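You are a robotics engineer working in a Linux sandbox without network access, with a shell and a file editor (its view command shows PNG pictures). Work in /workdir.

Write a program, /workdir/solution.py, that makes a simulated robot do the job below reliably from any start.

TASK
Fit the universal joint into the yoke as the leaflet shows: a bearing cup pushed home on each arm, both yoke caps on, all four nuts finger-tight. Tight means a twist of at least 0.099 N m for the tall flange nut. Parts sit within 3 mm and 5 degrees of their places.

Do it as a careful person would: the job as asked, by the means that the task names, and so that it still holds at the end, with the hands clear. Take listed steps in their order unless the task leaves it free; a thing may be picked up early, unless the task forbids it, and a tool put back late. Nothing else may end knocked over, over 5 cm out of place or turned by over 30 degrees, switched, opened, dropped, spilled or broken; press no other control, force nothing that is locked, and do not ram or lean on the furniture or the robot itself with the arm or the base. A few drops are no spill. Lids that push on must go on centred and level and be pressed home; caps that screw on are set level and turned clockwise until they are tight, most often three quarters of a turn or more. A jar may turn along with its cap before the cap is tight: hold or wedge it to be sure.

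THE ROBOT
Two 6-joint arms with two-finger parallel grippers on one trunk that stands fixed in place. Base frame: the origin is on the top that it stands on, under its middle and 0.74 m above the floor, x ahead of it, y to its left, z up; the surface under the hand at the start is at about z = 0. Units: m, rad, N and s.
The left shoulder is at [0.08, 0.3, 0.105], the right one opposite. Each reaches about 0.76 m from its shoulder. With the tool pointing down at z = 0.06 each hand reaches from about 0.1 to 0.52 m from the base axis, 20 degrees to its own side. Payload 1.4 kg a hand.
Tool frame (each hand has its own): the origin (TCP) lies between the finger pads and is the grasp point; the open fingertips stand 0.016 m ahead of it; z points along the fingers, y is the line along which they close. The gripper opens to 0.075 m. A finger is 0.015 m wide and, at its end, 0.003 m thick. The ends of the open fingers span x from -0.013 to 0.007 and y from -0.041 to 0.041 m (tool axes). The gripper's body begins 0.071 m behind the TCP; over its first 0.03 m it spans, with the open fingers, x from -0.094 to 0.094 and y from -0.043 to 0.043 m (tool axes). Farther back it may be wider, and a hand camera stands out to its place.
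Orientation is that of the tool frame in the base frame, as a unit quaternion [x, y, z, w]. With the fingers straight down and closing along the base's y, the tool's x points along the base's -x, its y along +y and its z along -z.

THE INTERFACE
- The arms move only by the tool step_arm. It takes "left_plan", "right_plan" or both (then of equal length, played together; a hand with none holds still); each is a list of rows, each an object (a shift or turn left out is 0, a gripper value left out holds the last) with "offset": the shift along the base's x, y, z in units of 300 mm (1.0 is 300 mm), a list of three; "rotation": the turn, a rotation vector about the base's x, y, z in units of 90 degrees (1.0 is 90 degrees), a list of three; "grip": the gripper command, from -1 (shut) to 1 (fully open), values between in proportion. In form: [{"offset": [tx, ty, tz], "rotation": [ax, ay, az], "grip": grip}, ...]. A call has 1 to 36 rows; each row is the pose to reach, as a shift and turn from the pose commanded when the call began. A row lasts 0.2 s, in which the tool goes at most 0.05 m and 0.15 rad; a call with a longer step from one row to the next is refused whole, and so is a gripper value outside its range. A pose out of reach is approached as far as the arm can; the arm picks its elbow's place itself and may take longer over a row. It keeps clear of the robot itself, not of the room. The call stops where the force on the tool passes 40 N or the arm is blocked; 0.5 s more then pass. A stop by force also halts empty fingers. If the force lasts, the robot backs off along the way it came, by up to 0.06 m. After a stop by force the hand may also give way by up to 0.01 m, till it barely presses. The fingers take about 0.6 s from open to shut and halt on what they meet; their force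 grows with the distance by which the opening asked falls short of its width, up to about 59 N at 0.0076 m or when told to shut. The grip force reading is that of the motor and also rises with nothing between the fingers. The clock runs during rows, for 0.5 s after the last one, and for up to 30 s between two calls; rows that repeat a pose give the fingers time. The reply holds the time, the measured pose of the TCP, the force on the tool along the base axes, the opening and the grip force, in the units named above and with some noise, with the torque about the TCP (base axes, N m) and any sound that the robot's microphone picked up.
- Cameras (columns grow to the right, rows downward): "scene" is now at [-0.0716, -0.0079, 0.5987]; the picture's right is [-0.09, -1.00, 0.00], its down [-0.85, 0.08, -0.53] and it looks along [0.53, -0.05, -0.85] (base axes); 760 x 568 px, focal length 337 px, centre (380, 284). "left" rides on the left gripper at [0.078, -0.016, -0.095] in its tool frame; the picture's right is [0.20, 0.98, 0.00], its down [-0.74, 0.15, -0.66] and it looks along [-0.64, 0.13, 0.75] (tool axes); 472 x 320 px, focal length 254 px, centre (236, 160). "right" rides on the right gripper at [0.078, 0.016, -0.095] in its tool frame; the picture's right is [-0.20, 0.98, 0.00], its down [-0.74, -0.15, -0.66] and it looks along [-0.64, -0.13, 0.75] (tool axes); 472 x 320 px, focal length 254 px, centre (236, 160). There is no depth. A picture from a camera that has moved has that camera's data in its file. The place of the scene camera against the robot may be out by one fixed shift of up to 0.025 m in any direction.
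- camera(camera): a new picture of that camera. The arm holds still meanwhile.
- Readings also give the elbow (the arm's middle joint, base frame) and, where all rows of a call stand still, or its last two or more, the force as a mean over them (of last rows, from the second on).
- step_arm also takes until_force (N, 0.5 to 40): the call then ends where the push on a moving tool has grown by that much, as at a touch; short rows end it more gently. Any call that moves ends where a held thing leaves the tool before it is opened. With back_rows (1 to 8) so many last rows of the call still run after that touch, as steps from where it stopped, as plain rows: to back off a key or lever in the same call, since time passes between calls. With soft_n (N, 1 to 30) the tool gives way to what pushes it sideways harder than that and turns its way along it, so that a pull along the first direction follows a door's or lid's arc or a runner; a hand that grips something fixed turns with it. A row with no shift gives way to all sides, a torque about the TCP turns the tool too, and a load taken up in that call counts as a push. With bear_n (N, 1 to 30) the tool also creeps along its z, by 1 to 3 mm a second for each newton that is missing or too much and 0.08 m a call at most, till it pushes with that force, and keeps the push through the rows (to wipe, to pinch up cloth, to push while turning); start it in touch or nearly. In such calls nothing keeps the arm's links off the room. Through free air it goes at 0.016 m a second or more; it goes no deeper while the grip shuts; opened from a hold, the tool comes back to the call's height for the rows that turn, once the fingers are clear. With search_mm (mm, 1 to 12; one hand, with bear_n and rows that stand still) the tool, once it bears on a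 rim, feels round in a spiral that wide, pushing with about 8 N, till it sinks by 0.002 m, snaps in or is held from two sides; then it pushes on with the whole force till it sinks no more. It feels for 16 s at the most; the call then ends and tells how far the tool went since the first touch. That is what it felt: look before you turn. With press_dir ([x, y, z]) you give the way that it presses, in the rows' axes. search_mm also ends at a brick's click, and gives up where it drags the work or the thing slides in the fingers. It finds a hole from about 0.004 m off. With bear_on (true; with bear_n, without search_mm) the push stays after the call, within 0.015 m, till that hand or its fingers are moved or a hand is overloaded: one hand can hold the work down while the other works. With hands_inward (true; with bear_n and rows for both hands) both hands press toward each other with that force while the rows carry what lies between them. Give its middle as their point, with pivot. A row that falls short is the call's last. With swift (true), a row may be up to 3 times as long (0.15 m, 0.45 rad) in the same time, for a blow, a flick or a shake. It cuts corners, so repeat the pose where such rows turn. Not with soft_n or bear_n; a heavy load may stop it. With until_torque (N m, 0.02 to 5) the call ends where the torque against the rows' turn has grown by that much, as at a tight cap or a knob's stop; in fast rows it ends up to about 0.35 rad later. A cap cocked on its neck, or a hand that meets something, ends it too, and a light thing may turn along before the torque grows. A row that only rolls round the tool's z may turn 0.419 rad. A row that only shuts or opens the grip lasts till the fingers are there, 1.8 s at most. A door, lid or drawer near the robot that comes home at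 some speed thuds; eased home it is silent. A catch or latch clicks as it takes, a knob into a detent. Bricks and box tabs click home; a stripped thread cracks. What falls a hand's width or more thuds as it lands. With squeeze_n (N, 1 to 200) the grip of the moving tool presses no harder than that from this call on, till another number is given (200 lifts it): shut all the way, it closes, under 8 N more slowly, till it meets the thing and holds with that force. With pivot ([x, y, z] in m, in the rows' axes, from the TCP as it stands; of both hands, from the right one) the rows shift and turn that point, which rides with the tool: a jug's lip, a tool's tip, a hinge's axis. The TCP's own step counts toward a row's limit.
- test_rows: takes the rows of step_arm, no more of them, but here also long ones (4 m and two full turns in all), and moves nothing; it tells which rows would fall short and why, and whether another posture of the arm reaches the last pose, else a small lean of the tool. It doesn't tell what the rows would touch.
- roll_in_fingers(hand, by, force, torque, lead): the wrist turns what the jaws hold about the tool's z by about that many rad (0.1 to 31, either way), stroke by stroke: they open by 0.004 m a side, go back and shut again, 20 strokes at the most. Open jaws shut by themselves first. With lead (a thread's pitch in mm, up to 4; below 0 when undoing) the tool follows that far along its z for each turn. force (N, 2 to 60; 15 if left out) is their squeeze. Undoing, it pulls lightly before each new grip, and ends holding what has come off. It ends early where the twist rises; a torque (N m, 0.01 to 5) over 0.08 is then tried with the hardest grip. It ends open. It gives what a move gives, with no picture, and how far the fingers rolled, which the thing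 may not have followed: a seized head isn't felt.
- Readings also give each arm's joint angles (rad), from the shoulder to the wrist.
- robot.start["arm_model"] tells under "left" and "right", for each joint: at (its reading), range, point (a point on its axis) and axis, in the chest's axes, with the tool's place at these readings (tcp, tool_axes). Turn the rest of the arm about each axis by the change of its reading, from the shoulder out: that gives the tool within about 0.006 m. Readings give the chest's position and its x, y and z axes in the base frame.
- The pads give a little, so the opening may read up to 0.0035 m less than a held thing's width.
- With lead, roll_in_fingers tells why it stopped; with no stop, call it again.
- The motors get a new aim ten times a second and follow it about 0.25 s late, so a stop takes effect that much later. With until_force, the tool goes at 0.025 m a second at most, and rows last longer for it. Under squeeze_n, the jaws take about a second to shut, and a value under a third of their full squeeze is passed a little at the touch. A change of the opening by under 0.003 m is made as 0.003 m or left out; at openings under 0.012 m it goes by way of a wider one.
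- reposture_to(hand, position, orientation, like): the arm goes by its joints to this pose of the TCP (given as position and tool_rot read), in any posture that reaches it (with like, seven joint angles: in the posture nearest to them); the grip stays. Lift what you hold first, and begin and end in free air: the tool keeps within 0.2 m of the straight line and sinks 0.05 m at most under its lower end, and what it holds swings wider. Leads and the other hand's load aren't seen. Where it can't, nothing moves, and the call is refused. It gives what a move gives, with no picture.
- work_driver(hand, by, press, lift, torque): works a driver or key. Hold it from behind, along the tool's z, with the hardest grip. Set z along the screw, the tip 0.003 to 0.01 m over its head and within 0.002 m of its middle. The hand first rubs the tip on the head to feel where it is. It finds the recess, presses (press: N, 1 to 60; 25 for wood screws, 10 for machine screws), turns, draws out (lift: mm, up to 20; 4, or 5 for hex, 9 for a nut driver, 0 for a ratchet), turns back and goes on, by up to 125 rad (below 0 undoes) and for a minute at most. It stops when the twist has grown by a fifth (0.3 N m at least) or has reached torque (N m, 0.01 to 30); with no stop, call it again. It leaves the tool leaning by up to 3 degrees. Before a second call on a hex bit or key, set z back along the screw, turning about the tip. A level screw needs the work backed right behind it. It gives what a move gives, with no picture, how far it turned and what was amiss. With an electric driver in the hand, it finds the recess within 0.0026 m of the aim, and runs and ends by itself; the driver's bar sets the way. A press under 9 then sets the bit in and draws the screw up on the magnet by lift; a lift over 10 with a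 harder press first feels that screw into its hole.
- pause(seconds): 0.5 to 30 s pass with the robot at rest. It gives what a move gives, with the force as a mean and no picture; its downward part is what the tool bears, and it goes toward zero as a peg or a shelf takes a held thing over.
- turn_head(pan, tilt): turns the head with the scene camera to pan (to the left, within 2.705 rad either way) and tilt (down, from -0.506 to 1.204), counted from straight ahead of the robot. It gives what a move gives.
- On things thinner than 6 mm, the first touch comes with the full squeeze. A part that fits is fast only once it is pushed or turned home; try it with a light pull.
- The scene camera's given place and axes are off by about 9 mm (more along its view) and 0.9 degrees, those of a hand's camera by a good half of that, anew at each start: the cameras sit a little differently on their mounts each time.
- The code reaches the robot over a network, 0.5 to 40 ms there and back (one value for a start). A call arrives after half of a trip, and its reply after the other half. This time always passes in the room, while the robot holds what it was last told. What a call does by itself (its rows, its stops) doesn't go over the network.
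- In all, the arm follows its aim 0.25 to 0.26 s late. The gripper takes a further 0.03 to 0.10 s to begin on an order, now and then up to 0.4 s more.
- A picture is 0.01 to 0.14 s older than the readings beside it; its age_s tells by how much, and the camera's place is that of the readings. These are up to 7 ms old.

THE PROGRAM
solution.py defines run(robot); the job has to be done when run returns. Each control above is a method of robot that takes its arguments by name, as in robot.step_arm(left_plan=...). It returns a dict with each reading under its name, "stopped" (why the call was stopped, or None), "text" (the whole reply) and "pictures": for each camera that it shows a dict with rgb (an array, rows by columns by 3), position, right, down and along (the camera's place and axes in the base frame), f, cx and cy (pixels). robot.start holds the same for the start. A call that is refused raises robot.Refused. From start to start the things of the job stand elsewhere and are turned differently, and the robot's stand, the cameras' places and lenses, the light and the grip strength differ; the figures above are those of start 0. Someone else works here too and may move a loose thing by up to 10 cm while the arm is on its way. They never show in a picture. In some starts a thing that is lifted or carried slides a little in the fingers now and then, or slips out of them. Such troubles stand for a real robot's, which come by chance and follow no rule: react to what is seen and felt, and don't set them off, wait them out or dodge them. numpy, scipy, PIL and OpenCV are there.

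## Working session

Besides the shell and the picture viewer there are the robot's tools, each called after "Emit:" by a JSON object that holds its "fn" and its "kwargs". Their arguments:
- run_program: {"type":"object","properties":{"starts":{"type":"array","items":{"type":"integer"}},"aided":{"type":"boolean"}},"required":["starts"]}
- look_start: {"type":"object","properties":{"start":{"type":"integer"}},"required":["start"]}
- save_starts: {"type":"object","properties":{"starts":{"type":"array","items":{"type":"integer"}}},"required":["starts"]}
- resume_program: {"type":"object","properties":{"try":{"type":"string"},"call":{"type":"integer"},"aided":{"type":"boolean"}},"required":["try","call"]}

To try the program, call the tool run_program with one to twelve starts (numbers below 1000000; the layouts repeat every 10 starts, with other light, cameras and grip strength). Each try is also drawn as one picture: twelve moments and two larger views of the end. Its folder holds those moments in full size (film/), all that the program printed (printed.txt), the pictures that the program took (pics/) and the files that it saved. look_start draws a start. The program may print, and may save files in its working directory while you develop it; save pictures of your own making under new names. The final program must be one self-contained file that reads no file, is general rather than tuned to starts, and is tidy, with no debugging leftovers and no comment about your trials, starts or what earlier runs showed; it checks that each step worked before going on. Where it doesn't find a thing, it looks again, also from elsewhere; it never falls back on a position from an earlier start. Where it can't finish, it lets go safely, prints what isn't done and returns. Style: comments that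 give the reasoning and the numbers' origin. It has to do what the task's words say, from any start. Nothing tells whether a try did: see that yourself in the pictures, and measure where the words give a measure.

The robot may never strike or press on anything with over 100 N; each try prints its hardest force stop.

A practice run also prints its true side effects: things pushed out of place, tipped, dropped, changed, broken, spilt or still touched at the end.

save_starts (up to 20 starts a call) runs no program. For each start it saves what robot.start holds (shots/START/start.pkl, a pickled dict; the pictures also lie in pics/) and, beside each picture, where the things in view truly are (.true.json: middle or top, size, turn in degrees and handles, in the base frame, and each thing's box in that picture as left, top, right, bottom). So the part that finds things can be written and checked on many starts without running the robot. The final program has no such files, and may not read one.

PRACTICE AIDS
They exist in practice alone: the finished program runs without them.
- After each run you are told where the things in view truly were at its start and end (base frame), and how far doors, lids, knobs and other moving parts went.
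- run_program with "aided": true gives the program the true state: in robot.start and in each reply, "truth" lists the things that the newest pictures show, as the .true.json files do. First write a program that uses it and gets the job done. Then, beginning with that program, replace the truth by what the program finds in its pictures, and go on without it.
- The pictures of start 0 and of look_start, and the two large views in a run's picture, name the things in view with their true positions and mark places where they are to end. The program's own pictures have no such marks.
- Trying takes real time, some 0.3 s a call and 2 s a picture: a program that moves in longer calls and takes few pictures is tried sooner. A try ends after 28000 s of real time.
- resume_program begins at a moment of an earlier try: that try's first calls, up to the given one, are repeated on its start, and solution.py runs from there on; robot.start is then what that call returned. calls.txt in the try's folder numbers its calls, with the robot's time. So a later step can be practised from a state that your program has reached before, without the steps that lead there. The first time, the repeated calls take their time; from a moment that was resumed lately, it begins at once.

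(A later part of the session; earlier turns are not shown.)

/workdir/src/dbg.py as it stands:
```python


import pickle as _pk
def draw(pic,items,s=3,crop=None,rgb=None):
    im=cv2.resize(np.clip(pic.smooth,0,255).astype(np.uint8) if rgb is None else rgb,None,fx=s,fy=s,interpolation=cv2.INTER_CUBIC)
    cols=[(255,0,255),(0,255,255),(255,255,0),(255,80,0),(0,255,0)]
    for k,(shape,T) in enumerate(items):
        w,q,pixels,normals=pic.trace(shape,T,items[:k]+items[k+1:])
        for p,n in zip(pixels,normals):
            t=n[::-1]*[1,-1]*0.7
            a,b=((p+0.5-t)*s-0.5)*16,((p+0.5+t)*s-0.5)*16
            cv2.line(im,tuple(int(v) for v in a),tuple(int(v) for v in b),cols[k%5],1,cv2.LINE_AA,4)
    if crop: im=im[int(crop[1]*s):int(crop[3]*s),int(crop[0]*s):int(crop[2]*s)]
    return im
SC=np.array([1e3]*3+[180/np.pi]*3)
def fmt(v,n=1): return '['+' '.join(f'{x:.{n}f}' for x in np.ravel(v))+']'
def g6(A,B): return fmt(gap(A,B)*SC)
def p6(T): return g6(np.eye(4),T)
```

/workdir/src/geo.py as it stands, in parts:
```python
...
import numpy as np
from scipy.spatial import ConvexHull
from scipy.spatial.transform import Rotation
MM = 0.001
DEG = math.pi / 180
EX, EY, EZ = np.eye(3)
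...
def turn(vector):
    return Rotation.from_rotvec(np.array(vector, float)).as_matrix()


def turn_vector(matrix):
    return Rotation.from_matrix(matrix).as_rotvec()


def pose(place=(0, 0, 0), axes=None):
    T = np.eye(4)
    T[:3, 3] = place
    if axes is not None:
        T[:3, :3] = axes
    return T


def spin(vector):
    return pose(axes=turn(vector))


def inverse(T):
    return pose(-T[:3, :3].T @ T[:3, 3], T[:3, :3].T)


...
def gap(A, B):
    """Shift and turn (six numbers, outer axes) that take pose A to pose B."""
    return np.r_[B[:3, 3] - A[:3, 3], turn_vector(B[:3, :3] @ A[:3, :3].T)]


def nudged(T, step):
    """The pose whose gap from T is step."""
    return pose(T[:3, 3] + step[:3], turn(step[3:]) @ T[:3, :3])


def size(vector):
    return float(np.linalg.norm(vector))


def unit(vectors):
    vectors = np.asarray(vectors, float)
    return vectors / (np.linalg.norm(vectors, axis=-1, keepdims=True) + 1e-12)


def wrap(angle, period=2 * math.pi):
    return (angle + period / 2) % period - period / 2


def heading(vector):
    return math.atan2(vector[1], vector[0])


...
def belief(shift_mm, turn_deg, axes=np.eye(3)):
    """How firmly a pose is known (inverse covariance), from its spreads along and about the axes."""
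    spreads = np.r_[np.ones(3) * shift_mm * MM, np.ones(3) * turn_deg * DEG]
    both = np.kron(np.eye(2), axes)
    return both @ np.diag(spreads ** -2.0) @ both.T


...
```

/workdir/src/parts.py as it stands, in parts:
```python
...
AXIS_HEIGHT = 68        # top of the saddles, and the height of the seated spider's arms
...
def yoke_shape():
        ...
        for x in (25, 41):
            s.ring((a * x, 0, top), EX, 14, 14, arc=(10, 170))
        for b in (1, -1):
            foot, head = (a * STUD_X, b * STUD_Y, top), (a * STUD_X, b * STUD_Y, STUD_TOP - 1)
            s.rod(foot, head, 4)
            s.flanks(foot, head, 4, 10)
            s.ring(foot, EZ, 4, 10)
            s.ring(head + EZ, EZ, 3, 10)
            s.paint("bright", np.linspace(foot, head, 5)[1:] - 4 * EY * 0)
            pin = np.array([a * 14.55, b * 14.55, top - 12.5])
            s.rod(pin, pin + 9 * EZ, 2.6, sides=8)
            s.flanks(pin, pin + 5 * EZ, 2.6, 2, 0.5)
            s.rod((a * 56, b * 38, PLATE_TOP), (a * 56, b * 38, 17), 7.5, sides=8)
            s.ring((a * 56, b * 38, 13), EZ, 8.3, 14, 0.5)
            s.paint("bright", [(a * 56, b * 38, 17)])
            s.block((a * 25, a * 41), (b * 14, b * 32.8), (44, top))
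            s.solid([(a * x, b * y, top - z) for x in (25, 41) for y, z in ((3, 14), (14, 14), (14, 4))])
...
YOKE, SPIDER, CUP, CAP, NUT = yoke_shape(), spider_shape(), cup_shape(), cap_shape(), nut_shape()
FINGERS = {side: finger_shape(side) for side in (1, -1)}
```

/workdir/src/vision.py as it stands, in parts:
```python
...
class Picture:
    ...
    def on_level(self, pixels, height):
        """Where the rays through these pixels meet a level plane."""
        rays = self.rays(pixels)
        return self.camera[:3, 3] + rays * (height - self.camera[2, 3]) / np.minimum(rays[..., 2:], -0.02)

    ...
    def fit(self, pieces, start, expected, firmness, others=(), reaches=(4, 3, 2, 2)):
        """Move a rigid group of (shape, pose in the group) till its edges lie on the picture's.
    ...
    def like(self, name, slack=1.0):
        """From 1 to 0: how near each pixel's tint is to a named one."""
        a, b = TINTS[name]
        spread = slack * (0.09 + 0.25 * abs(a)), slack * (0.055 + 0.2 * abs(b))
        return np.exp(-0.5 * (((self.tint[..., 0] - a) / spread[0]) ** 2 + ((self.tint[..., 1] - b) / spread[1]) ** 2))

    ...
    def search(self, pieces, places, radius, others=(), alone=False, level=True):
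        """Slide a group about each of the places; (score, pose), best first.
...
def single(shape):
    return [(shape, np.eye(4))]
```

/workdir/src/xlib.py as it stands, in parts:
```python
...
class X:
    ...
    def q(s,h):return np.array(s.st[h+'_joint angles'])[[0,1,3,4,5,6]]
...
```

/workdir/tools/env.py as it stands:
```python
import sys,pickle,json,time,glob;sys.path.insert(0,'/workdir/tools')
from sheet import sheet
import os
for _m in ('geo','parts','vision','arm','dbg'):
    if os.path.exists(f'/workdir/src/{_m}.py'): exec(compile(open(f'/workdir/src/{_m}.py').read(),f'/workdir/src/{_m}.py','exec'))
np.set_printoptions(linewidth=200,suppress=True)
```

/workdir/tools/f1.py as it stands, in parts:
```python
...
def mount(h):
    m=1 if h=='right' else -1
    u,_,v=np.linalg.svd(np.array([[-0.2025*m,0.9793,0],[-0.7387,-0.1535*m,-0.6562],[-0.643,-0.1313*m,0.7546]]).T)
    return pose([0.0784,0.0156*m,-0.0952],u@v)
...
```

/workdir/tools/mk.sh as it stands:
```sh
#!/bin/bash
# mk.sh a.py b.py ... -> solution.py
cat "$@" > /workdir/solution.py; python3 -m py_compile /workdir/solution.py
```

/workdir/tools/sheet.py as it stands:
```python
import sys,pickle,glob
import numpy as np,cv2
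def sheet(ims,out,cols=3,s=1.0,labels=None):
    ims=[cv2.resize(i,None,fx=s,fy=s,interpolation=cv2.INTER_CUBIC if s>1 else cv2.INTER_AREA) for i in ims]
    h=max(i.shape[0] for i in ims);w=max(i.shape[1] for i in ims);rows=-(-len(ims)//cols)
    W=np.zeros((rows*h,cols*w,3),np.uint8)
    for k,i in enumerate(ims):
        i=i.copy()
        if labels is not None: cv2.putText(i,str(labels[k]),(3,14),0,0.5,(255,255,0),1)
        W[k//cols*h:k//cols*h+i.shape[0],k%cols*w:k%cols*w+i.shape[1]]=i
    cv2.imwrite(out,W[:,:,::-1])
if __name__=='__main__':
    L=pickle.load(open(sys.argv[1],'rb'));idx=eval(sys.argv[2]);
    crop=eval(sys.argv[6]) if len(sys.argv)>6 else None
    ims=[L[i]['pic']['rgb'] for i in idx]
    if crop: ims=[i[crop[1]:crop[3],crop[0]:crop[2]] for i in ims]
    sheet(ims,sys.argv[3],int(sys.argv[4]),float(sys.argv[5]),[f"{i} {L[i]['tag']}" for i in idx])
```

View /workdir/v/a.png

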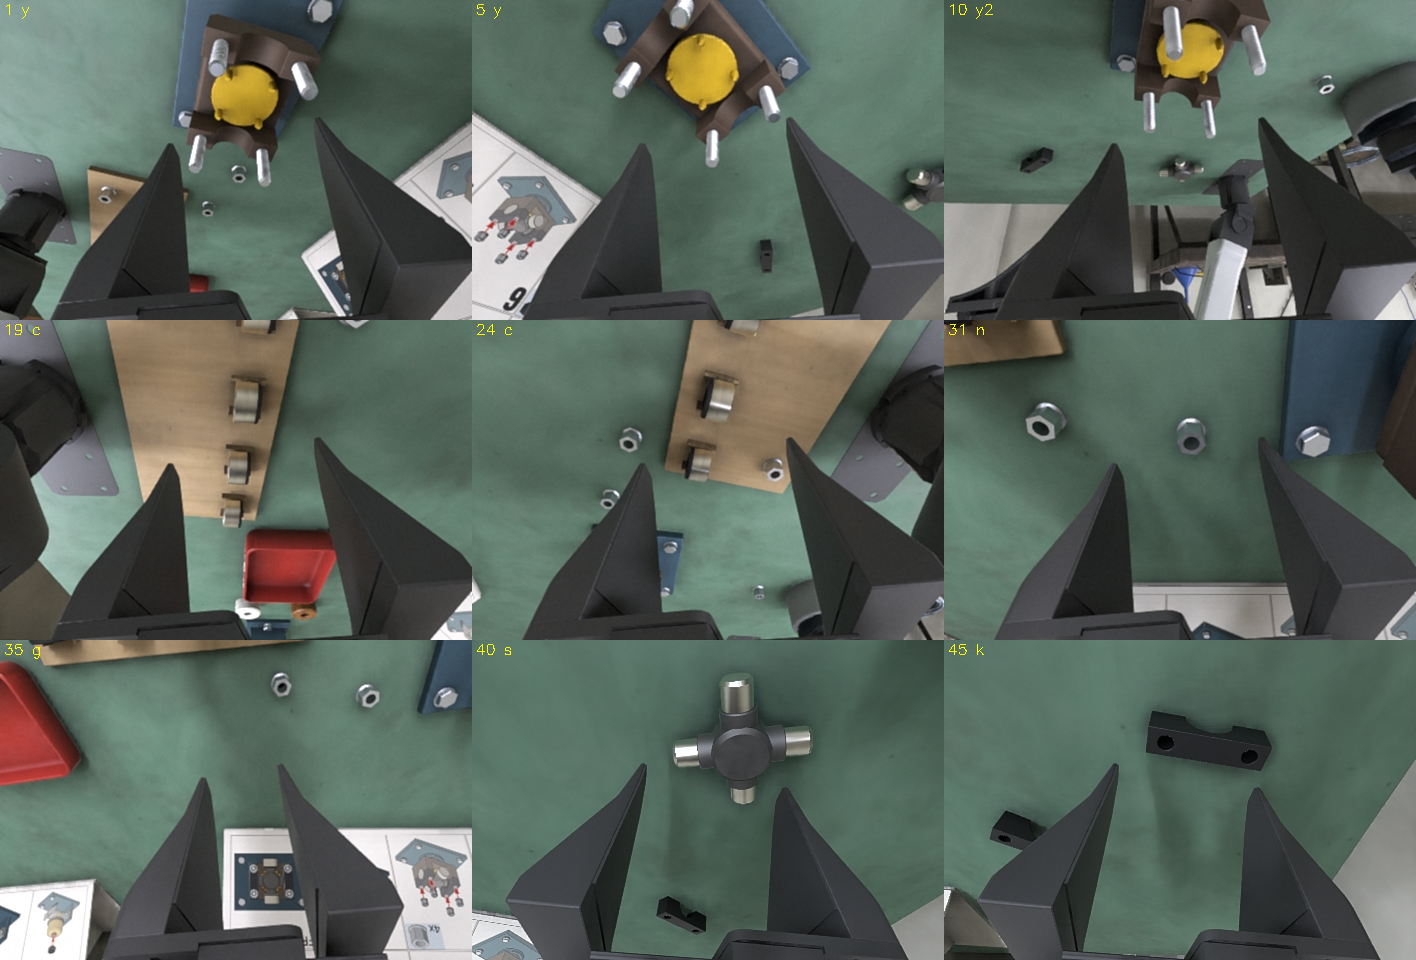

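```bash
cd /workdir && sed -i 's/ - 4 \* EY \* 0)/)/' src/parts.py && cat > src/arm.py <<'EOF'


# ---------------------------------------------------------------- arms

MOVING = [0, 1, 3, 4, 5, 6]     # the third of the seven joints listed is a dummy


def hanging(yaw, pitch=0.0, roll=0.0):
    """Axes of a tool that points down, its camera looking toward yaw; pitch leans the fingers that way."""
    return turn(yaw * EZ) @ turn(-pitch * EY) @ turn(roll * EX) @ np.diag([-1.0, 1, -1])


class Chain:
    """An arm's geometry as the robot describes it. All methods take many postures at once."""

    def __init__(self, model, chest):
        self.zero, self.limits = np.array(model["at"])[MOVING], np.array(model["range"])[MOVING]
        self.points, self.axes = np.array(model["point"])[MOVING] + chest, unit(np.array(model["axis"])[MOVING])
        u, _, v = np.linalg.svd(np.array(model["tool_axes"]).T)
        self.tip = pose(np.add(model["tcp"], chest), u @ v)
        self.cross = np.cross(np.eye(3), self.axes[:, None])
        self.base = self.points[0] * [1, 1, 0]

    def links(self, joints):
        """How each of the six links has moved from the described posture."""
        angles = (np.asarray(joints) - self.zero)[..., None, None]
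        turns = np.eye(3) + np.sin(angles) * self.cross + (1 - np.cos(angles)) * (self.cross @ self.cross)
        moves = np.zeros(turns.shape[:-2] + (4, 4))
        moves[..., :3, :3], moves[..., 3, 3] = turns, 1
        moves[..., :3, 3] = self.points - (turns @ self.points[..., None])[..., 0]
        for k in range(1, 6):
            moves[..., k, :, :] = moves[..., k - 1, :, :] @ moves[..., k, :, :]
        return moves

    def tool(self, joints):
        return self.links(joints)[..., 5, :, :] @ self.tip

    def hinges(self, joints):
        """A point of each joint's axis, the axes, and the tool's pose."""
        moves = self.links(joints)
        turns = moves[..., :3, :3]
        return ((turns @ self.points[..., None])[..., 0] + moves[..., :3, 3], (turns @ self.axes[..., None])[..., 0],
                moves[..., 5, :, :] @ self.tip)

    def levers(self, joints):
        """The moment of a unit weight at the wrist about each joint."""
        points, axes, _ = self.hinges(joints)
        return (np.cross(points[..., 5:, :] - points, -EZ) * axes).sum(-1)

    def solve(self, places, seed=None):
        """Joints for these tool poses with the elbow up; NaN where the arm is too short."""
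        places = np.array(places, float).reshape(-1, 4, 4)
        joints = np.tile([0, 0.1, 1.9, 0.9, math.pi / 2, 0] if seed is None else seed, (len(places), 1))
        if seed is None:        # turn the base toward the wrist and the last joint toward the tool's yaw
            wrists = places[:, :3] @ inverse(self.tip) @ np.r_[self.points[5], 1] - self.base
            bearings = np.arctan2(wrists[:, 1], wrists[:, 0])
            joints[:, 0] = bearings * self.axes[0, 2]
            joints[:, 5] = wrap(np.arctan2(-places[:, 0, 1], places[:, 1, 1]) - bearings) * self.axes[5, 2]
        for _ in range(25):
            points, axes, tools = self.hinges(joints)
            misses = np.c_[places[:, :3, 3] - tools[:, :3, 3],
                           turn_vector(places[:, :3, :3] @ tools[:, :3, :3].transpose(0, 2, 1))]
            if np.abs(misses).max() < 1e-6:
                break
            slopes = np.concatenate([np.cross(axes, tools[:, None, :3, 3] - points), axes], -1)
            steps = np.linalg.solve(slopes @ slopes.transpose(0, 2, 1) + 1e-5 * np.eye(6), slopes @ misses[..., None])[..., 0]
            joints += steps / np.maximum(1, np.abs(steps).max(1, keepdims=True) / 0.4)
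        joints[np.abs(misses).max(1) > 2e-4] = np.nan
        return joints


class Link:
    """The robot, and its newest readings."""

    def __init__(self, robot):
        self.robot, self.now = robot, dict(robot.start)

    def do(self, control, **arguments):
        reply = getattr(self.robot, control)(**arguments)
        self.now.update(reply)
        return reply


class Hand:
    """One arm with its gripper and camera. Poses in and out are true ones, not the motors' readings."""

    def __init__(self, link, side):
        self.link, self.side = link, side
        self.chain = Chain(link.now["arm_model"][side], np.array(link.now["chest position"]))
        self.errors = np.zeros(12)      # each joint's offset, and its sag for each metre of lever
        self.play = np.zeros(6)         # what the last sighting showed beyond that, in the joints
        self.sightings = []
        self.bench_tint = None
        self.grip = 1.0
        picture = Picture(link.now["pictures"][side])
        self.told_mount = inverse(self.read) @ picture.told
        self.mount = self.told_mount
        self.find_fingers(picture)

    def reading(self, name):
        return self.link.now[f"{self.side}_{name}"]

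    @property
    def width(self):
        return self.reading("grip_width")

    @property
    def read(self):
        return pose(self.reading("position"), Rotation.from_quat(self.reading("tool_rot")).as_matrix())

    @property
    def motors(self):
        """The tool's pose is read more finely than the joints, so the joints are reckoned from it."""
        rough = np.array(self.reading("joint angles"))[MOVING]
        fine = self.chain.solve(self.read, rough)[0]
        return fine if np.abs(fine - rough).max() < 0.05 else rough

    def bend(self, joints, errors=None):
        errors = self.errors if errors is None else errors
        return errors[..., :6] + errors[..., 6:12] * self.chain.levers(joints)

    @property
    def joints(self):
        motors = self.motors
        return motors + self.bend(motors) + self.play

    @property
    def place(self):
        return self.chain.tool(self.joints)

    def to_motors(self, joints):
        return joints - self.play - self.bend(joints - self.errors[:6])

    def margin(self, joints):
        """How far the motors stay from their limits; far below 0 where there is no posture."""
        motors = self.to_motors(joints)
        room = np.minimum(motors - self.chain.limits[:, 0], self.chain.limits[:, 1] - motors).min(-1)
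        return np.nan_to_num(room, nan=-9.0)

    def fingers(self, width=None):
        width = self.width if width is None else width
        return [(FINGERS[side], pose(side * width / 2 * EY)) for side in (1, -1)]

    # ---- seeing

    def find_fingers(self, picture):
        """The fingers are in every picture: where they show tells how the camera truly sits."""
        picture.camera = self.told_mount
        starts = [pose(self.told_mount[:3, 2] * depth * MM) for depth in range(-12, 13, 4)]
        found = picture.search(self.fingers(), starts, 26, level=False)
        match = max((picture.fit(self.fingers(), start, np.eye(4), belief(4, 0.3), reaches=(6, 4, 3, 2, 2))
                     for _, start in found[:4]), key=lambda match: match.share)
        if match.share > 0.7:
            self.mount = inverse(match.place) @ self.told_mount
        return match.share > 0.7

    def look(self):
        picture = Picture(self.link.do("camera", camera=self.side)["pictures"][self.side], self.bench_tint)
        self.bench_tint = picture.bench_tint
        picture.motors = self.motors
        picture.tool = self.place
        picture.camera = picture.tool @ self.mount
        picture.in_front = [(shape, inverse(self.mount) @ T) for shape, T in self.fingers()]
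        return picture

    def calibrate(self, anchor):
        """Fit the joints' errors to the sightings of one level thing; gives that thing's better pose.

        Each sighting is (motors, the thing's pose in the tool's frame).
        """
        motors, seen = (np.array(column) for column in zip(*self.sightings))
        middle = pose(AXIS_HEIGHT * MM * EZ)
        # Offsets of a few degrees, sag of about one, and a camera known to a millimetre.
        spreads = np.r_[np.full(6, 3 * DEG), np.full(6, 3 * DEG), np.full(3, 0.7 * MM), np.full(3, 0.3 * DEG),
                        0.02, 0.02, 3 * DEG]

        def thing(x):
            return nudged(anchor, np.r_[x[18:20], 0, 0, 0, x[20]])

        def misses(scaled):
            x = scaled * spreads
            places = self.chain.tool(motors + self.bend(motors, x)) @ nudged(np.eye(4), x[12:18]) @ seen @ middle
            target = thing(x) @ middle
            shifts, turns = places[:, :3, 3] - target[:3, 3], turn_vector(places[:, :3, :3] @ target[:3, :3].T)
            return np.r_[shifts.ravel() / (0.6 * MM), turns.ravel() / (0.3 * DEG), scaled]

        x = least_squares(misses, np.zeros(21), loss="soft_l1", f_scale=2).x * spreads
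        self.errors, self.play = x[:12], np.zeros(6)
        self.misses = misses(x / spreads)
        return thing(x)

    def correct(self, picture, true, seen):
        """A fixed thing at its true pose showed as if at another: the hand is off by the difference."""
        shift = true @ inverse(seen)
        picture.tool, picture.camera = shift @ picture.tool, shift @ picture.camera
        joints = self.chain.solve(picture.tool, picture.motors)[0]
        if np.isfinite(joints).all():
            self.play = joints - picture.motors - self.bend(picture.motors)

    # ---- moving

    def run(self, path, grip=None, **options):
        """Send rows through these postures. They count from the arm's own aim, which lies a little off
        where it stands, so a small miss remains for the next look to take out."""
        here, rows = self.chain.tool(self.motors), []
        if grip is not None:
            self.grip = grip
        for there in self.chain.tool(self.to_motors(np.array(path))):
            step = gap(here, there)
            rows.append({"offset": (step[:3] / 0.3).tolist(), "rotation": (step[3:] / (math.pi / 2)).tolist(),
                         "grip": self.grip})
        return self.link.do("step_arm", **{self.side + "_plan": rows}, **options)

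    def line(self, places, pace=0.03):
        """Postures, a row apart, on straight lines from here through the poses."""
        poses, last = [], self.place
        for place in places:
            step = gap(last, place)
            count = max(1, math.ceil(size(step[:3]) / pace), math.ceil(size(step[3:]) / 0.13))
            poses += [nudged(last, step * (k + 1) / count) for k in range(count)]
            last = place
        return self.chain.solve(poses, self.joints)

    def glide(self, *places, pace=0.03, rest=1, **options):
        path = self.line(places, pace)
        return self.run(list(path) + [path[-1]] * rest, **options)

    def still(self, rows=1, **options):
        return self.run([self.joints] * rows, **options)

    def open_to(self, width, **options):
        """The grip command runs from -1 to 1 over the 75 mm of the opening."""
        return self.still(2, grip=float(np.clip(width / 0.0375 - 1, -1, 1)), **options)
EOF
sed -i 's/^from scipy.spatial import ConvexHull/from scipy.optimize import least_squares\nfrom scipy.spatial import ConvexHull/' src/geo.py
cat >> src/dbg.py <<'EOF'
# ---- checkpoints and logging for development
import io as _io,os as _os
class _P(_pk.Pickler):
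    def persistent_id(s,o):
        if o is s.robot: return ('robot',)
        if isinstance(o,type) and globals().get(o.__name__) is o and o.__module__==__name__: return ('g',o.__name__)
        if isinstance(o,Shape):
            for k,v in globals().items():
                if v is o: return ('g',k)
            for k,v in FINGERS.items():
                if v is o: return ('f',k)
class _U(_pk.Unpickler):
    def persistent_load(s,i): return s.robot if i[0]=='robot' else globals()[i[1]] if i[0]=='g' else FINGERS[i[1]]
CALLS=[0];SHOTS=[]
def keep(name,state,robot):
    with open(f'ck_{name}.pkl','wb') as f:
        p=_P(f);p.robot=robot;p.dump((CALLS[0],state))
    print(f'== checkpoint {name} at call {CALLS[0]}')
def restore(path,robot):
    with open(path,'rb') as f:
        u=_U(f);u.robot=robot;CALLS[0],state=u.load()
    return state
_do=Link.do
def _logged(self,control,**k):
    r=_do(self,control,**k);CALLS[0]+=1
    if control=='camera': self.rgb=r['pictures'][k['camera']]['rgb']
    else:
        extra=[l for l in r['text'].split('\n') if l and not l.startswith(('left_','right_','chest','head','t:'))]
        if extra or r['stopped']: print(f'   [{CALLS[0]}] {control}',r['stopped'],extra)
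    return r
Link.do=_logged
def snap(pic,items,name='',s=2):
    im=draw(pic,items,s);cv2.putText(im,f'{CALLS[0]} {name}',(3,18),0,0.7,(255,255,0),2)
    cv2.imwrite(f'd{CALLS[0]:04d}.jpg',im[:,:,::-1],[1,90])
def truth(link,name): return [t for t in link.now.get('truth',[]) if name in t['name']]
def state(h,tag=''): print(f'[{CALLS[0]}] {tag} t={h.link.now["t"]} p={fmt(h.place[:3,3]*1e3)} F={h.reading("ft_force")} M={h.reading("torque")} w={h.width*1e3:.1f} g={h.reading("gripper_force")}')
EOF
cat > tools/t1.py <<'EOF'
exec(open('tools/env.py').read())
class R: pass
for i in range(10):
    r=R();r.start=pickle.load(open(f'shots/{i}/start.pkl','rb'))
    t=time.time();L=Link(r);h=Hand(L,'right');l=Hand(L,'left')
    tr=json.load(open(glob.glob(f'shots/{i}/pics/*scene*.true.json')[0]))['things']
    print(i,round(time.time()-t,2),g6(h.read,h.place),[(t['name'].split()[-1],t['centre'][:2],t['yaw']) for t in tr if t['name'].split()[-1] in('spider','cap','board')])
P=[pose([0.06+r*math.cos(b),s*0.3+r*math.sin(b),z],hanging(b+y,p)) for s in(-1,) for r in(0.1,.2,.3,.4) for b in(-2,0,2) for y in(-2,-1,0,1,2) for p in(0,0.5) for z in(0.02,0.1)]
t=time.time();q=h.chain.solve(P);print(time.time()-t,len(P),np.isfinite(q[:,0]).sum(),(h.margin(q)>0).sum())
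P=[pose([0.06+r*math.cos(b),s*0.3+r*math.sin(b),z],hanging(b+y,p)) for s in(1,) for r in(0.1,.2,.3,.4) for b in(-2,0,2) for y in(-2,-1,0,1,2) for p in(0,0.5) for z in(0.02,0.1)]
t=time.time();q=l.chain.solve(P);print(time.time()-t,len(P),np.isfinite(q[:,0]).sum(),(l.margin(q)>0).sum())
EOF
python3 tools/t1.py
```

```text
0 0.24 [-0.0 0.0 0.0 0.0 -0.0 -0.0] [('spider', [0.285, 0.007], 167.0), ('cap', [0.217, 0.09], -96.0), ('cap', [0.175, 0.16], 166.0), ('board', [0.364, -0.339], -36.0)]
1 0.25 [-0.0 -0.0 -0.0 -0.0 -0.0 0.0] [('spider', [0.214, 0.04], 157.0), ('cap', [0.116, 0.001], -12.0), ('cap', [0.106, -0.17], -39.0), ('board', [0.388, -0.261], -50.0)]
2 0.24 [0.0 0.0 0.0 0.0 0.0 0.0] [('spider', [0.154, 0.006], -22.0), ('cap', [0.359, 0.048], 4.0), ('cap', [0.148, 0.163], -8.0), ('board', [0.187, -0.352], -94.0)]
3 0.24 [0.0 -0.0 0.0 0.0 -0.0 -0.0] [('spider', [0.191, -0.35], 131.0), ('cap', [0.312, -0.079], -154.0), ('cap', [0.034, 0.156], -102.0), ('board', [0.405, -0.394], -46.0)]
4 0.25 [-0.0 0.0 0.0 0.0 0.0 0.0] [('spider', [0.175, 0.176], -137.0), ('cap', [0.222, 0.08], 173.0), ('cap', [0.413, 0.262], -24.0), ('board', [0.231, -0.285], -90.0)]
5 0.23 [-0.0 -0.0 -0.0 0.0 -0.0 -0.0] [('spider', [0.314, 0.206], -77.0), ('cap', [0.165, 0.318], 175.0), ('cap', [0.436, -0.045], -133.0), ('board', [0.274, -0.287], -83.0)]
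6 0.25 [-0.0 0.0 -0.0 -0.0 -0.0 0.0] [('spider', [0.347, -0.018], 107.0), ('cap', [0.107, -0.103], -131.0), ('cap', [0.072, 0.119], -108.0), ('board', [0.267, -0.447], -88.0)]
7 0.24 [-0.0 -0.0 0.0 0.0 -0.0 0.0] [('spider', [0.194, 0.236], -70.0), ('cap', [0.34, 0.368], 77.0), ('cap', [0.427, 0.235], -127.0), ('board', [0.185, -0.314], -95.0)]
8 0.25 [-0.0 0.0 0.0 0.0 0.0 0.0] [('spider', [0.407, -0.025], 99.0), ('cap', [0.418, 0.123], -116.0), ('cap', [0.398, 0.244], 141.0), ('board', [0.283, -0.319], -90.0)]
9 0.23 [-0.0 -0.0 -0.0 -0.0 -0.0 0.0] [('spider', [0.357, -0.038], 80.0), ('cap', [0.409, 0.051], 40.0), ('cap', [0.182, 0.176], 135.0), ('board', [0.28, -0.376], -86.0)]
0.0053234100341796875 240 240 192
0.005258798599243164 240 240 192
```

```bash
cd /workdir && cat > src/xa.py <<'EOF'


def blobs(mask, least=4):
    count, _, stats, centres = cv2.connectedComponentsWithStats(mask.astype(np.uint8))
    return [(centres[k], stats[k, 4]) for k in range(1, count) if stats[k, 4] >= least]

def flat(xy, z, yaw): return pose([xy[0], xy[1], z], turn(yaw * EZ))
def yaw_of(T): return heading(T[:3, 0])

def find_yoke(pic):
    best = []
    for centre, area in blobs(pic.like('yellow', 1.3) > 0.4, 30):
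        p = pic.on_level(centre, (AXIS_HEIGHT - 12) * MM)
        if size(p[:2]) > 0.9: continue
        best += pic.search(single(YOKE), [flat(p, 0, a * DEG) for a in range(-90, 90, 6)], 8)[:1]
    best.sort(key=lambda r: -r[0])
    T = best[0][1]
    m = pic.fit(single(YOKE), T, T, belief([20, 20, 0.1], [0.1, 0.1, 10]))
    return m.place, best[0][0], m.share

def view(hand, target, yaw, pitch, dist, up):
    R = hanging(yaw * DEG, pitch * DEG)
    ray = hand.mount[:3, :3] @ unit([0, -math.tan(up * DEG), 1])
    return pose(target - R @ (hand.mount[:3, 3] + ray * dist), R)

def bearing(hand, p): return heading(np.asarray(p)[:3] - hand.chain.base)

def sight_yoke(hand, pic, Y, rough=False, others=(), extra=()):
    pieces = single(YOKE) + list(extra)
    start = Y
    if rough:
        res = pic.search(pieces, [pose(pic.camera[:3, 2] * d * MM) @ Y @ spin(a * DEG * EZ) for d in (-20, -10, 0, 10, 20) for a in (-6, 0, 6)], 70, others, level=False)
        ms = [pic.fit(pieces, T, Y, belief(20, 4), others, reaches=(10, 8, 6, 4, 3, 2, 2)) for _, T in res[:3]]
        return max(ms, key=lambda m: m.share)
    return pic.fit(pieces, start, Y, belief(3, 1), others, reaches=(7, 5, 3, 2, 2))

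class S: pass

def setup(robot):
    s = S(); s.link = Link(robot); s.h = h = Hand(s.link, 'right')
    pic = Picture(robot.start['pictures']['scene'])
    Y, score, share = find_yoke(pic); print('yoke', p6(Y), score, share)
    b = bearing(h, Y[:3, 3]) / DEG
    c = Y[:3, 3] + 0.06 * EZ
    h.glide(pose(h.place[:3, 3] + [-0.08, 0, 0.04], hanging(0, 0.3)))
    for k, (yaw, pitch, dist, up) in enumerate([(0, 25, 0.22, 18), (-45, 10, 0.2, 18), (-90, 20, 0.2, 20), (-40, 35, 0.19, 22), (0, 0, 0.18, 18), (45, 30, 0.2, 22), (95, 5, 0.19, 18)]):
        T = view(h, Y[:3, 3] + 0.06 * EZ, b + yaw, pitch, dist, up)
        print('margin', h.margin(h.chain.solve(T)), fmt(T[:3, 3] * 1e3))
        if h.margin(h.chain.solve(T))[0] < 0.05: continue
        h.glide(T, rest=2)
        pic = h.look()
        m = sight_yoke(h, pic, Y, rough=k < 3)
        print(k, 'share', round(m.share, 2), m.count, g6(Y @ pose(0.068 * EZ), m.place @ pose(0.068 * EZ)))
        snap(pic, [(YOKE, m.place)], 'cal')
        if m.share > 0.55:
            h.sightings.append((pic.motors, inverse(pic.tool) @ m.place))
            Y = h.calibrate(Y)
    n = len(h.sightings)
    print('errors', fmt(h.errors / DEG), 'Y', p6(Y), 'res', fmt(h.misses[:3 * n] * 0.6), fmt(h.misses[3 * n:6 * n] * .3), fmt(h.misses[-9:]))
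    s.Y = Y
    return s

def true_pose(t):
    return flat(t['centre'], t['centre'][2], t['yaw'] * DEG)

def locate(h, shape, T, radius=40, yaws=(0,), others=(), spread=None):
    pic = h.look()
    res = pic.search(single(shape), [pose(T[:3, 3], turn(a * DEG * EZ) @ T[:3, :3]) for a in yaws], radius, others)
    m = pic.fit(single(shape), res[0][1], res[0][1], belief([5, 5, 0.5], [0.4, 0.4, 10]) if spread is None else spread, others)
    print(f'[{CALLS[0]}] locate score {res[0][0]:.2f} share {m.share:.2f} n {m.count}', g6(T, m.place))
    snap(pic, [(shape, m.place)], 'locate')
    return m.place

def held(h, pic, shape, G, others=()):
    T = pic.tool @ G
    m = pic.fit(single(shape), T, T, belief([2, 0.5, 2], [3, 6, 3], pic.tool[:3, :3]), others, reaches=(6, 4, 3, 2, 2))
    G2 = inverse(pic.tool) @ m.place
    return G2, m

def both(h, s, shape, G, fixed=(), tag=''):
    pic = h.look()
    m = sight_yoke(h, pic, s.Y, others=[(shape, pic.tool @ G)] if shape else (), extra=fixed)
    g = g6(s.Y @ pose(0.068 * EZ), m.place @ pose(0.068 * EZ))
    if m.share > 0.5: h.correct(pic, s.Y, m.place)
    items = [(YOKE, s.Y)] + [(a, s.Y @ b) for a, b in fixed]
    txt = ''
    if shape:
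        G2, m2 = held(h, pic, shape, G, items)
        txt = f'held {m2.share:.2f} n {m2.count} {g6(G, G2)}'
        G = G2; items.append((shape, pic.tool @ G))
    print(f'[{CALLS[0]}] {tag} yoke {m.share:.2f} n {m.count} {g} {txt}')
    snap(pic, items, tag)
    return G
EOF
cat > src/xb.py <<'EOF'
def run(robot):
    s = setup(robot); h = s.h; link = s.link
    keep('cal', s, robot)
    P = true_pose(truth(link, 'spider')[0] if truth(link, 'spider') else [t for t in robot.start['truth'] if 'spider' in t['name']][0])
    b = bearing(h, P[:3, 3])
    yaw = b + wrap(yaw_of(P) + math.pi / 4 - b, math.pi / 2)
    h.glide(view(h, P[:3, 3], yaw / DEG, 0, 0.17, 12), rest=2)
    P = locate(h, SPIDER, P, 60, (-8, -4, 0, 4, 8))
    yaw = b + wrap(yaw_of(P) + math.pi / 4 - b, math.pi / 2)
    G0 = pose(P[:3, 3] + (16 + 1) * MM * EZ - 1.5 * MM * hanging(yaw)[:, 0], hanging(yaw))
    h.glide(pose(0.025 * EZ) @ G0, rest=2, grip=0.3)
    P = locate(h, SPIDER, P, 20)
    G0[:2, 3] = (P[:3, 3] - 1.5 * MM * hanging(yaw)[:, 0])[:2]
    h.glide(pose(0.012 * EZ) @ G0, rest=2); print(g6(h.place, G0))
    h.glide(G0, rest=2); print(g6(h.place, G0))
    P = locate(h, SPIDER, P, 20)
    state(h, 'before')
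    h.open_to(0, squeeze_n=30); state(h, 'closed')
    G = inverse(h.place) @ P
    h.glide(pose(0.02 * EZ) @ h.place); state(h, 'lifted')
    pic = h.look(); G, m = held(h, pic, SPIDER, G); snap(pic, [(SPIDER, pic.tool @ G)], 'held'); print(m.share, p6(G))
    by = bearing(h, s.Y[:3, 3])
    seats = [s.Y @ pose(0.068 * EZ, turn(k * math.pi / 2 * EZ)) for k in range(4)]
    seat = min(seats, key=lambda T: abs(wrap(heading(-(T @ inverse(G))[:3, 0]) - by)))
    up = h.place; up[2, 3] = 0.135
    h.glide(up, pose(0.05 * EZ) @ seat @ inverse(G), rest=2)
    for z in (50, 30, 30, 18, 18, 18):
        h.glide(pose(z * MM * EZ) @ seat @ inverse(G), rest=2)
        G = both(h, s, SPIDER, G, tag=f'z{z}')
        print('   miss', g6(seat, h.place @ G))
    s.G, s.seat = G, seat
    keep('over', s, robot)
    for z in (8, 2, -2):
        h.glide(pose(z * MM * EZ) @ seat @ inverse(G), rest=2, pace=0.005); state(h)
        G = both(h, s, SPIDER, G, tag=f'z{z}')
        print('   miss', g6(seat, h.place @ G), truth(link, 'spider'))
    h.open_to(0.044); state(h)
    h.glide(pose(0.05 * EZ) @ h.place)
    both(h, s, None, None, [(SPIDER, inverse(s.Y) @ seat)], 'done'); print(truth(link, 'spider'))
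    keep('spider', s, robot)
EOF
tools/mk.sh src/geo.py src/parts.py src/vision.py src/arm.py src/dbg.py src/xa.py src/xb.py
```

```text
(no output)
```

Emit:
{"fn": "run_program", "kwargs": {"starts": [9], "aided": true}}

```text
start 9: the program ran to its end; ended at 43 s after 45 calls; force stops 0; side effects: none; picture: runs/009_start9/film.png
truly, at the start (base frame, m): new joint spider middle [0.357, -0.038, 0.012], turned 80.0 degrees; bearing cup middle [0.305, -0.289, 0.022], turned -86.0 degrees; bearing cup middle [0.309, -0.345, 0.022], turned -86.0 degrees; bearing cup middle [0.314, -0.401, 0.022], turned -86.0 degrees; yoke cap middle [0.409, 0.051, 0.01], turned 40.0 degrees; yoke cap middle [0.182, 0.176, 0.01], turned 135.0 degrees; tall flange nut middle [0.199, -0.201, 0.007], turned -51.0 degrees; tall flange nut middle [0.132, -0.164, 0.007], turned 67.0 degrees; tall flange nut middle [0.352, -0.221, 0.007], turned -88.0 degrees; joint parts board middle [0.28, -0.376, 0.008], turned -86.0 degrees; universal joint leaflet middle [0.589, -0.161, 0.133], turned -83.0 degrees; scrap tray middle [0.275, -0.61, 0.015], turned -90.0 degrees
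truly, at the end (base frame, m): new joint spider middle [0.274, -0.145, 0.066], turned 90.0 degrees; bearing cup middle [0.305, -0.289, 0.022], turned -86.0 degrees; bearing cup middle [0.309, -0.345, 0.022], turned -86.0 degrees; bearing cup middle [0.314, -0.401, 0.022], turned -86.0 degrees; bearing cup middle [0.318, -0.457, 0.022], turned -86.0 degrees; yoke cap middle [0.409, 0.051, 0.01], turned 40.0 degrees; yoke cap middle [0.182, 0.176, 0.01], turned 135.0 degrees; tall flange nut middle [0.199, -0.201, 0.007], turned -51.0 degrees; tall flange nut middle [0.132, -0.164, 0.007], turned 67.0 degrees; tall flange nut middle [0.352, -0.221, 0.007], turned -88.0 degrees; joint parts board middle [0.28, -0.376, 0.008], turned -86.0 degrees; universal joint leaflet middle [0.589, -0.161, 0.133], turned -83.0 degrees
 341 [-0.5 0.6 -0.4 -0.3 0.1 0.1] held 0.74 n 217 [-0.0 0.0 0.0 -0.4 -0.3 0.0]
   miss [-0.1 -0.1 18.9 0.5 0.0 0.4]
   [33] step_arm None ["right joints allow a turn about the tool's z of: [2.269, -1.92]"]
[34] z18 yoke 0.83 n 340 [0.3 -0.1 0.1 0.1 -0.2 -0.0] held 0.71 n 217 [-0.0 0.0 0.0 0.1 0.2 0.0]
   miss [-0.4 -0.1 17.2 0.1 0.3 0.1]
   [35] step_arm None ["right joints allow a turn about the tool's z of: [2.269, -1.92]"]
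[36] z18 yoke 0.86 n 340 [-0.4 0.8 0.0 0.0 0.0 0.2] held 0.70 n 217 [0.1 -0.0 -0.1 0.2 0.1 0.0]
   miss [-0.2 -0.1 17.0 -0.4 0.1 -0.4]
== checkpoint over at call 36
   [37] step_arm None ["right joints allow a turn about the tool's z of: [2.269, -1.92]"]
[37]  t=37.8 p=[291.9 -145.4 92.6] F=[1.8, 1.5, -1.5] M=[-0.02, 0.06, -0.04] w=41.3 g=29.3
[38] z8 yoke 0.90 n 348 [0.9 -1.1 -0.0 -0.1 -0.2 -0.3] held 0.79 n 209 [-0.0 -0.0 0.0 0.1 0.0 -0.0]
   miss [0.3 0.9 9.1 -0.3 -0.1 -0.3] [{'name': 'new joint spider', 'centre': [0.276, -0.144, 0.075], 'size': [0.077, 0.077, 0.024], 'yaw': 89.0, 'tilt': 1, 'foot_top_z': [0.062, 0.088]}]
   [39] step_arm None ["right joints allow a turn about the tool's z of: [2.269, -1.92]"]
[39]  t=39.3 p=[289.7 -145.4 85.0] F=[3.4, 2.1, -2.7] M=[-0.08, 0.06, -0.05] w=41.3 g=29.2
[40] z2 yoke 0.87 n 356 [-0.2 0.6 0.2 0.1 0.2 0.1] held 0.69 n 199 [0.0 -0.1 -0.1 0.2 -0.3 0.0]
   miss [-0.8 -0.7 1.3 -0.0 -0.7 0.1] [{'name': 'new joint spider', 'centre': [0.274, -0.146, 0.067], 'size': [0.077, 0.077, 0.024], 'yaw': 90.0, 'tilt': 1, 'foot_top_z': [0.054, 0.08]}]
   [41] step_arm None ["right joints allow a turn about the tool's z of: [2.269, -1.92]"]
[41]  t=40.5 p=[290.1 -146.0 83.5] F=[1.4, 0.6, 3.0] M=[0.05, 0.03, -0.02] w=41.3 g=29.1
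[42] z-2 yoke 0.89 n 357 [0.3 -0.3 -0.3 0.1 -0.0 -0.2] held 0.72 n 199 [0.0 -0.0 -0.1 0.2 0.1 0.1]
   miss [-1.0 -0.5 0.5 -0.1 -0.4 -0.1] [{'name': 'new joint spider', 'centre': [0.274, -0.145, 0.066], 'size': [0.077, 0.077, 0.024], 'yaw': 90.0, 'tilt': 0, 'foot_top_z': [0.054, 0.078]}]
   [43] step_arm None ["right joints allow a turn about the tool's z of: [2.269, -1.92]"]
[43]  t=41.5 p=[289.8 -145.5 83.3] F=[-2.7, -0.1, 0.0] M=[0.0, -0.01, 0.0] w=44.2 g=0.1
   [44] step_arm None ["right joints allow a turn about the tool's z of: [2.269, -1.92]"]
[45] done yoke 0.72 n 626 [-0.8 -0.8 -0.6 0.1 0.1 0.0] 
[{'name': 'new joint spider', 'centre': [0.274, -0.145, 0.066], 'size': [0.077, 0.077, 0.024], 'yaw': 90.0, 'tilt': 0, 'foot_top_z': [0.054, 0.078]}]
== checkpoint spider at call 45
```

```bash
cd /workdir && grep -v "joints allow" runs/009_start9/printed.txt | cut -c1-260 | head -60; cat > tools/ds.py <<'EOF'
import sys,glob,cv2
sys.path.insert(0,'/workdir/tools');from sheet import sheet
# ds.py run 'lo-hi,n,...' cols scale [crop]
d=glob.glob(f'/workdir/runs/{int(sys.argv[1]):03d}_*')[0]
fs=[]
for part in sys.argv[2].split(','):
    lo,hi=(part.split('-')*2)[:2] if '-' not in part else part.split('-')
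    fs+=[f for f in sorted(glob.glob(d+'/d[0-9]*.jpg')) if int(lo)<=int(f.split('/')[-1][1:5])<=int(hi)]
ims=[cv2.imread(f)[:,:,::-1] for f in fs]
lab=None
if len(sys.argv)>5:
    c=eval(sys.argv[5]);ims=[i[c[1]:c[3],c[0]:c[2]] for i in ims];lab=[f.split('/')[-1][1:-4] for f in fs]
sheet(ims,'/workdir/v/a.png',int(sys.argv[3]),float(sys.argv[4]),lab);print(len(ims))
EOF
python3 tools/ds.py 9 3,9,17,22,24,28,36,42,45 3 0.55; head -20 runs/009_start9/calls.txt | cut -c1-150
```

```text
yoke [258.4 -157.2 0.0 -0.1 -0.0 -89.9] 0.35739195346832275 0.7475153309367731
margin [0.40265553] [213.8 -184.4 155.5]
0 share 0.91 432 [15.5 1.7 -12.7 -1.8 3.0 0.5]
margin [0.21693719] [265.6 -147.6 148.9]
1 share 0.9 456 [-1.2 0.1 6.0 -0.2 0.3 -0.1]
margin [0.01541344] [276.1 -124.3 149.6]
margin [0.48496755] [254.4 -143.6 139.7]
3 share 0.93 393 [0.4 0.6 0.3 -0.1 0.1 -0.1]
margin [0.12180813] [296.4 -140.0 131.7]
4 share 0.89 457 [-0.5 -0.7 0.8 0.4 0.2 0.0]
margin [0.32724066] [284.8 -180.6 149.1]
5 share 0.9 375 [-0.2 0.8 -0.4 0.3 -0.1 0.2]
margin [0.09304798] [291.4 -147.9 141.0]
6 share 0.87 436 [0.7 0.6 0.0 0.2 -0.3 0.2]
errors [0.0 0.0 -1.2 -2.7 0.6 0.4 -0.0 -0.3 0.9 1.0 0.5 0.0] Y [291.0 -145.1 0.0 -0.1 -0.0 -89.9] res [-0.0 -0.4 -0.0 0.2 -0.2 -0.4 0.3 0.7 0.3 -0.4 -0.5 0.2 -0.2 0.2 -0.3 0.2 0.3 0.1] [0.1 -0.0 0.0 -0.1 0.0 -0.1 -0.1 0.1 -0.1 0.2 0.2 -0.0 0.2 0.0 0.1 0.1 -0.2
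== checkpoint cal at call 13
[15] locate score 0.13 share 0.81 n 262 [16.7 0.2 1.1 0.2 -0.3 0.5]
[17] locate score 0.23 share 0.81 n 250 [-0.6 -0.3 0.7 0.0 0.0 0.0]
[-0.9 -0.9 -12.3 -0.1 -0.1 0.3]
[0.7 0.8 0.4 0.5 0.1 0.0]
[20] locate score 0.21 share 0.74 n 233 [-1.0 1.4 0.6 0.0 -0.1 0.4]
[20] before t=24.7 p=[373.6 -38.0 29.7] F=[2.2, 1.3, 1.6] M=[0.01, 0.02, -0.02] w=49.0 g=0.1
[21] closed t=26.4 p=[373.3 -37.1 30.6] F=[-6.6, -4.1, 1.1] M=[0.09, -0.12, -0.04] w=41.6 g=28.9
[22] lifted t=27.4 p=[375.9 -36.5 47.1] F=[-5.3, -3.8, -4.7] M=[-0.01, 0.03, -0.05] w=41.3 g=29.1
0.6909620991253644 [0.6 0.2 15.8 -68.4 -162.6 3.7]
[26] z50 yoke 0.87 n 310 [-0.5 -0.8 0.1 0.2 0.2 0.1] held 0.73 n 217 [0.1 -0.1 -0.2 0.5 -0.0 0.5]
   miss [0.3 -0.5 52.9 -0.3 -0.7 -0.8]
[28] z30 yoke 0.88 n 330 [0.3 0.6 -0.3 -0.0 -0.2 0.0] held 0.74 n 217 [0.0 0.0 -0.1 -0.3 0.1 -0.1]
   miss [-1.8 -1.4 32.1 -0.3 0.4 -0.2]
[30] z30 yoke 0.85 n 327 [0.2 -0.1 0.2 0.2 -0.0 -0.1] held 0.75 n 217 [-0.0 0.0 0.0 0.1 0.0 0.0]
   miss [0.3 0.2 29.6 -0.1 0.0 0.4]
[32] z18 yoke 0.82 n 341 [-0.5 0.6 -0.4 -0.3 0.1 0.1] held 0.74 n 217 [-0.0 0.0 0.0 -0.4 -0.3 0.0]
   miss [-0.1 -0.1 18.9 0.5 0.0 0.4]
[34] z18 yoke 0.83 n 340 [0.3 -0.1 0.1 0.1 -0.2 -0.0] held 0.71 n 217 [-0.0 0.0 0.0 0.1 0.2 0.0]
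   miss [-0.4 -0.1 17.2 0.1 0.3 0.1]
[36] z18 yoke 0.86 n 340 [-0.4 0.8 0.0 0.0 0.0 0.2] held 0.70 n 217 [0.1 -0.0 -0.1 0.2 0.1 0.0]
   miss [-0.2 -0.1 17.0 -0.4 0.1 -0.4]
== checkpoint over at call 36
[37]  t=37.8 p=[291.9 -145.4 92.6] F=[1.8, 1.5, -1.5] M=[-0.02, 0.06, -0.04] w=41.3 g=29.3
[38] z8 yoke 0.90 n 348 [0.9 -1.1 -0.0 -0.1 -0.2 -0.3] held 0.79 n 209 [-0.0 -0.0 0.0 0.1 0.0 -0.0]
   miss [0.3 0.9 9.1 -0.3 -0.1 -0.3] [{'name': 'new joint spider', 'centre': [0.276, -0.144, 0.075], 'size': [0.077, 0.077, 0.024], 'yaw': 89.0, 'tilt': 1, 'foot_top_z': [0.062, 0.088]}]
[39]  t=39.3 p=[289.7 -145.4 85.0] F=[3.4, 2.1, -2.7] M=[-0.08, 0.06, -0.05] w=41.3 g=29.2
[40] z2 yoke 0.87 n 356 [-0.2 0.6 0.2 0.1 0.2 0.1] held 0.69 n 199 [0.0 -0.1 -0.1 0.2 -0.3 0.0]
   miss [-0.8 -0.7 1.3 -0.0 -0.7 0.1] [{'name': 'new joint spider', 'centre': [0.274, -0.146, 0.067], 'size': [0.077, 0.077, 0.024], 'yaw': 90.0, 'tilt': 1, 'foot_top_z': [0.054, 0.08]}]
[41]  t=40.5 p=[290.1 -146.0 83.5] F=[1.4, 0.6, 3.0] M=[0.05, 0.03, -0.02] w=41.3 g=29.1
[42] z-2 yoke 0.89 n 357 [0.3 -0.3 -0.3 0.1 -0.0 -0.2] held 0.72 n 199 [0.0 -0.0 -0.1 0.2 0.1 0.1]
   miss [-1.0 -0.5 0.5 -0.1 -0.4 -0.1] [{'name': 'new joint spider', 'centre': [0.274, -0.145, 0.066], 'size': [0.077, 0.077, 0.024], 'yaw': 90.0, 'tilt': 0, 'foot_top_z': [0.054, 0.078]}]
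[43]  t=41.5 p=[289.8 -145.5 83.3] F=[-2.7, -0.1, 0.0] M=[0.0, -0.01, 0.0] w=44.2 g=0.1
[45] done yoke 0.72 n 626 [-0.8 -0.8 -0.6 0.1 0.1 0.0] 
[{'name': 'new joint spider', 'centre': [0.274, -0.145, 0.066], 'size': [0.077, 0.077, 0.024], 'yaw': 90.0, 'tilt': 0, 'foot_top_z': [0.054, 0.078]}]
== checkpoint spider at call 45
7
1 2.2 s step_arm
2 4.4 s step_arm
3 4.4 s camera
4 7.2 s step_arm
5 7.2 s camera
6 9.4 s step_arm
7 9.5 s camera
8 12.1 s step_arm
9 12.1 s camera
10 14.7 s step_arm
11 14.8 s camera
12 17.4 s step_arm
13 17.4 s camera
14 21.0 s step_arm
15 21.1 s camera
16 22.3 s step_arm
17 22.4 s camera
18 23.6 s step_arm
19 24.7 s step_arm
20 24.8 s camera
```

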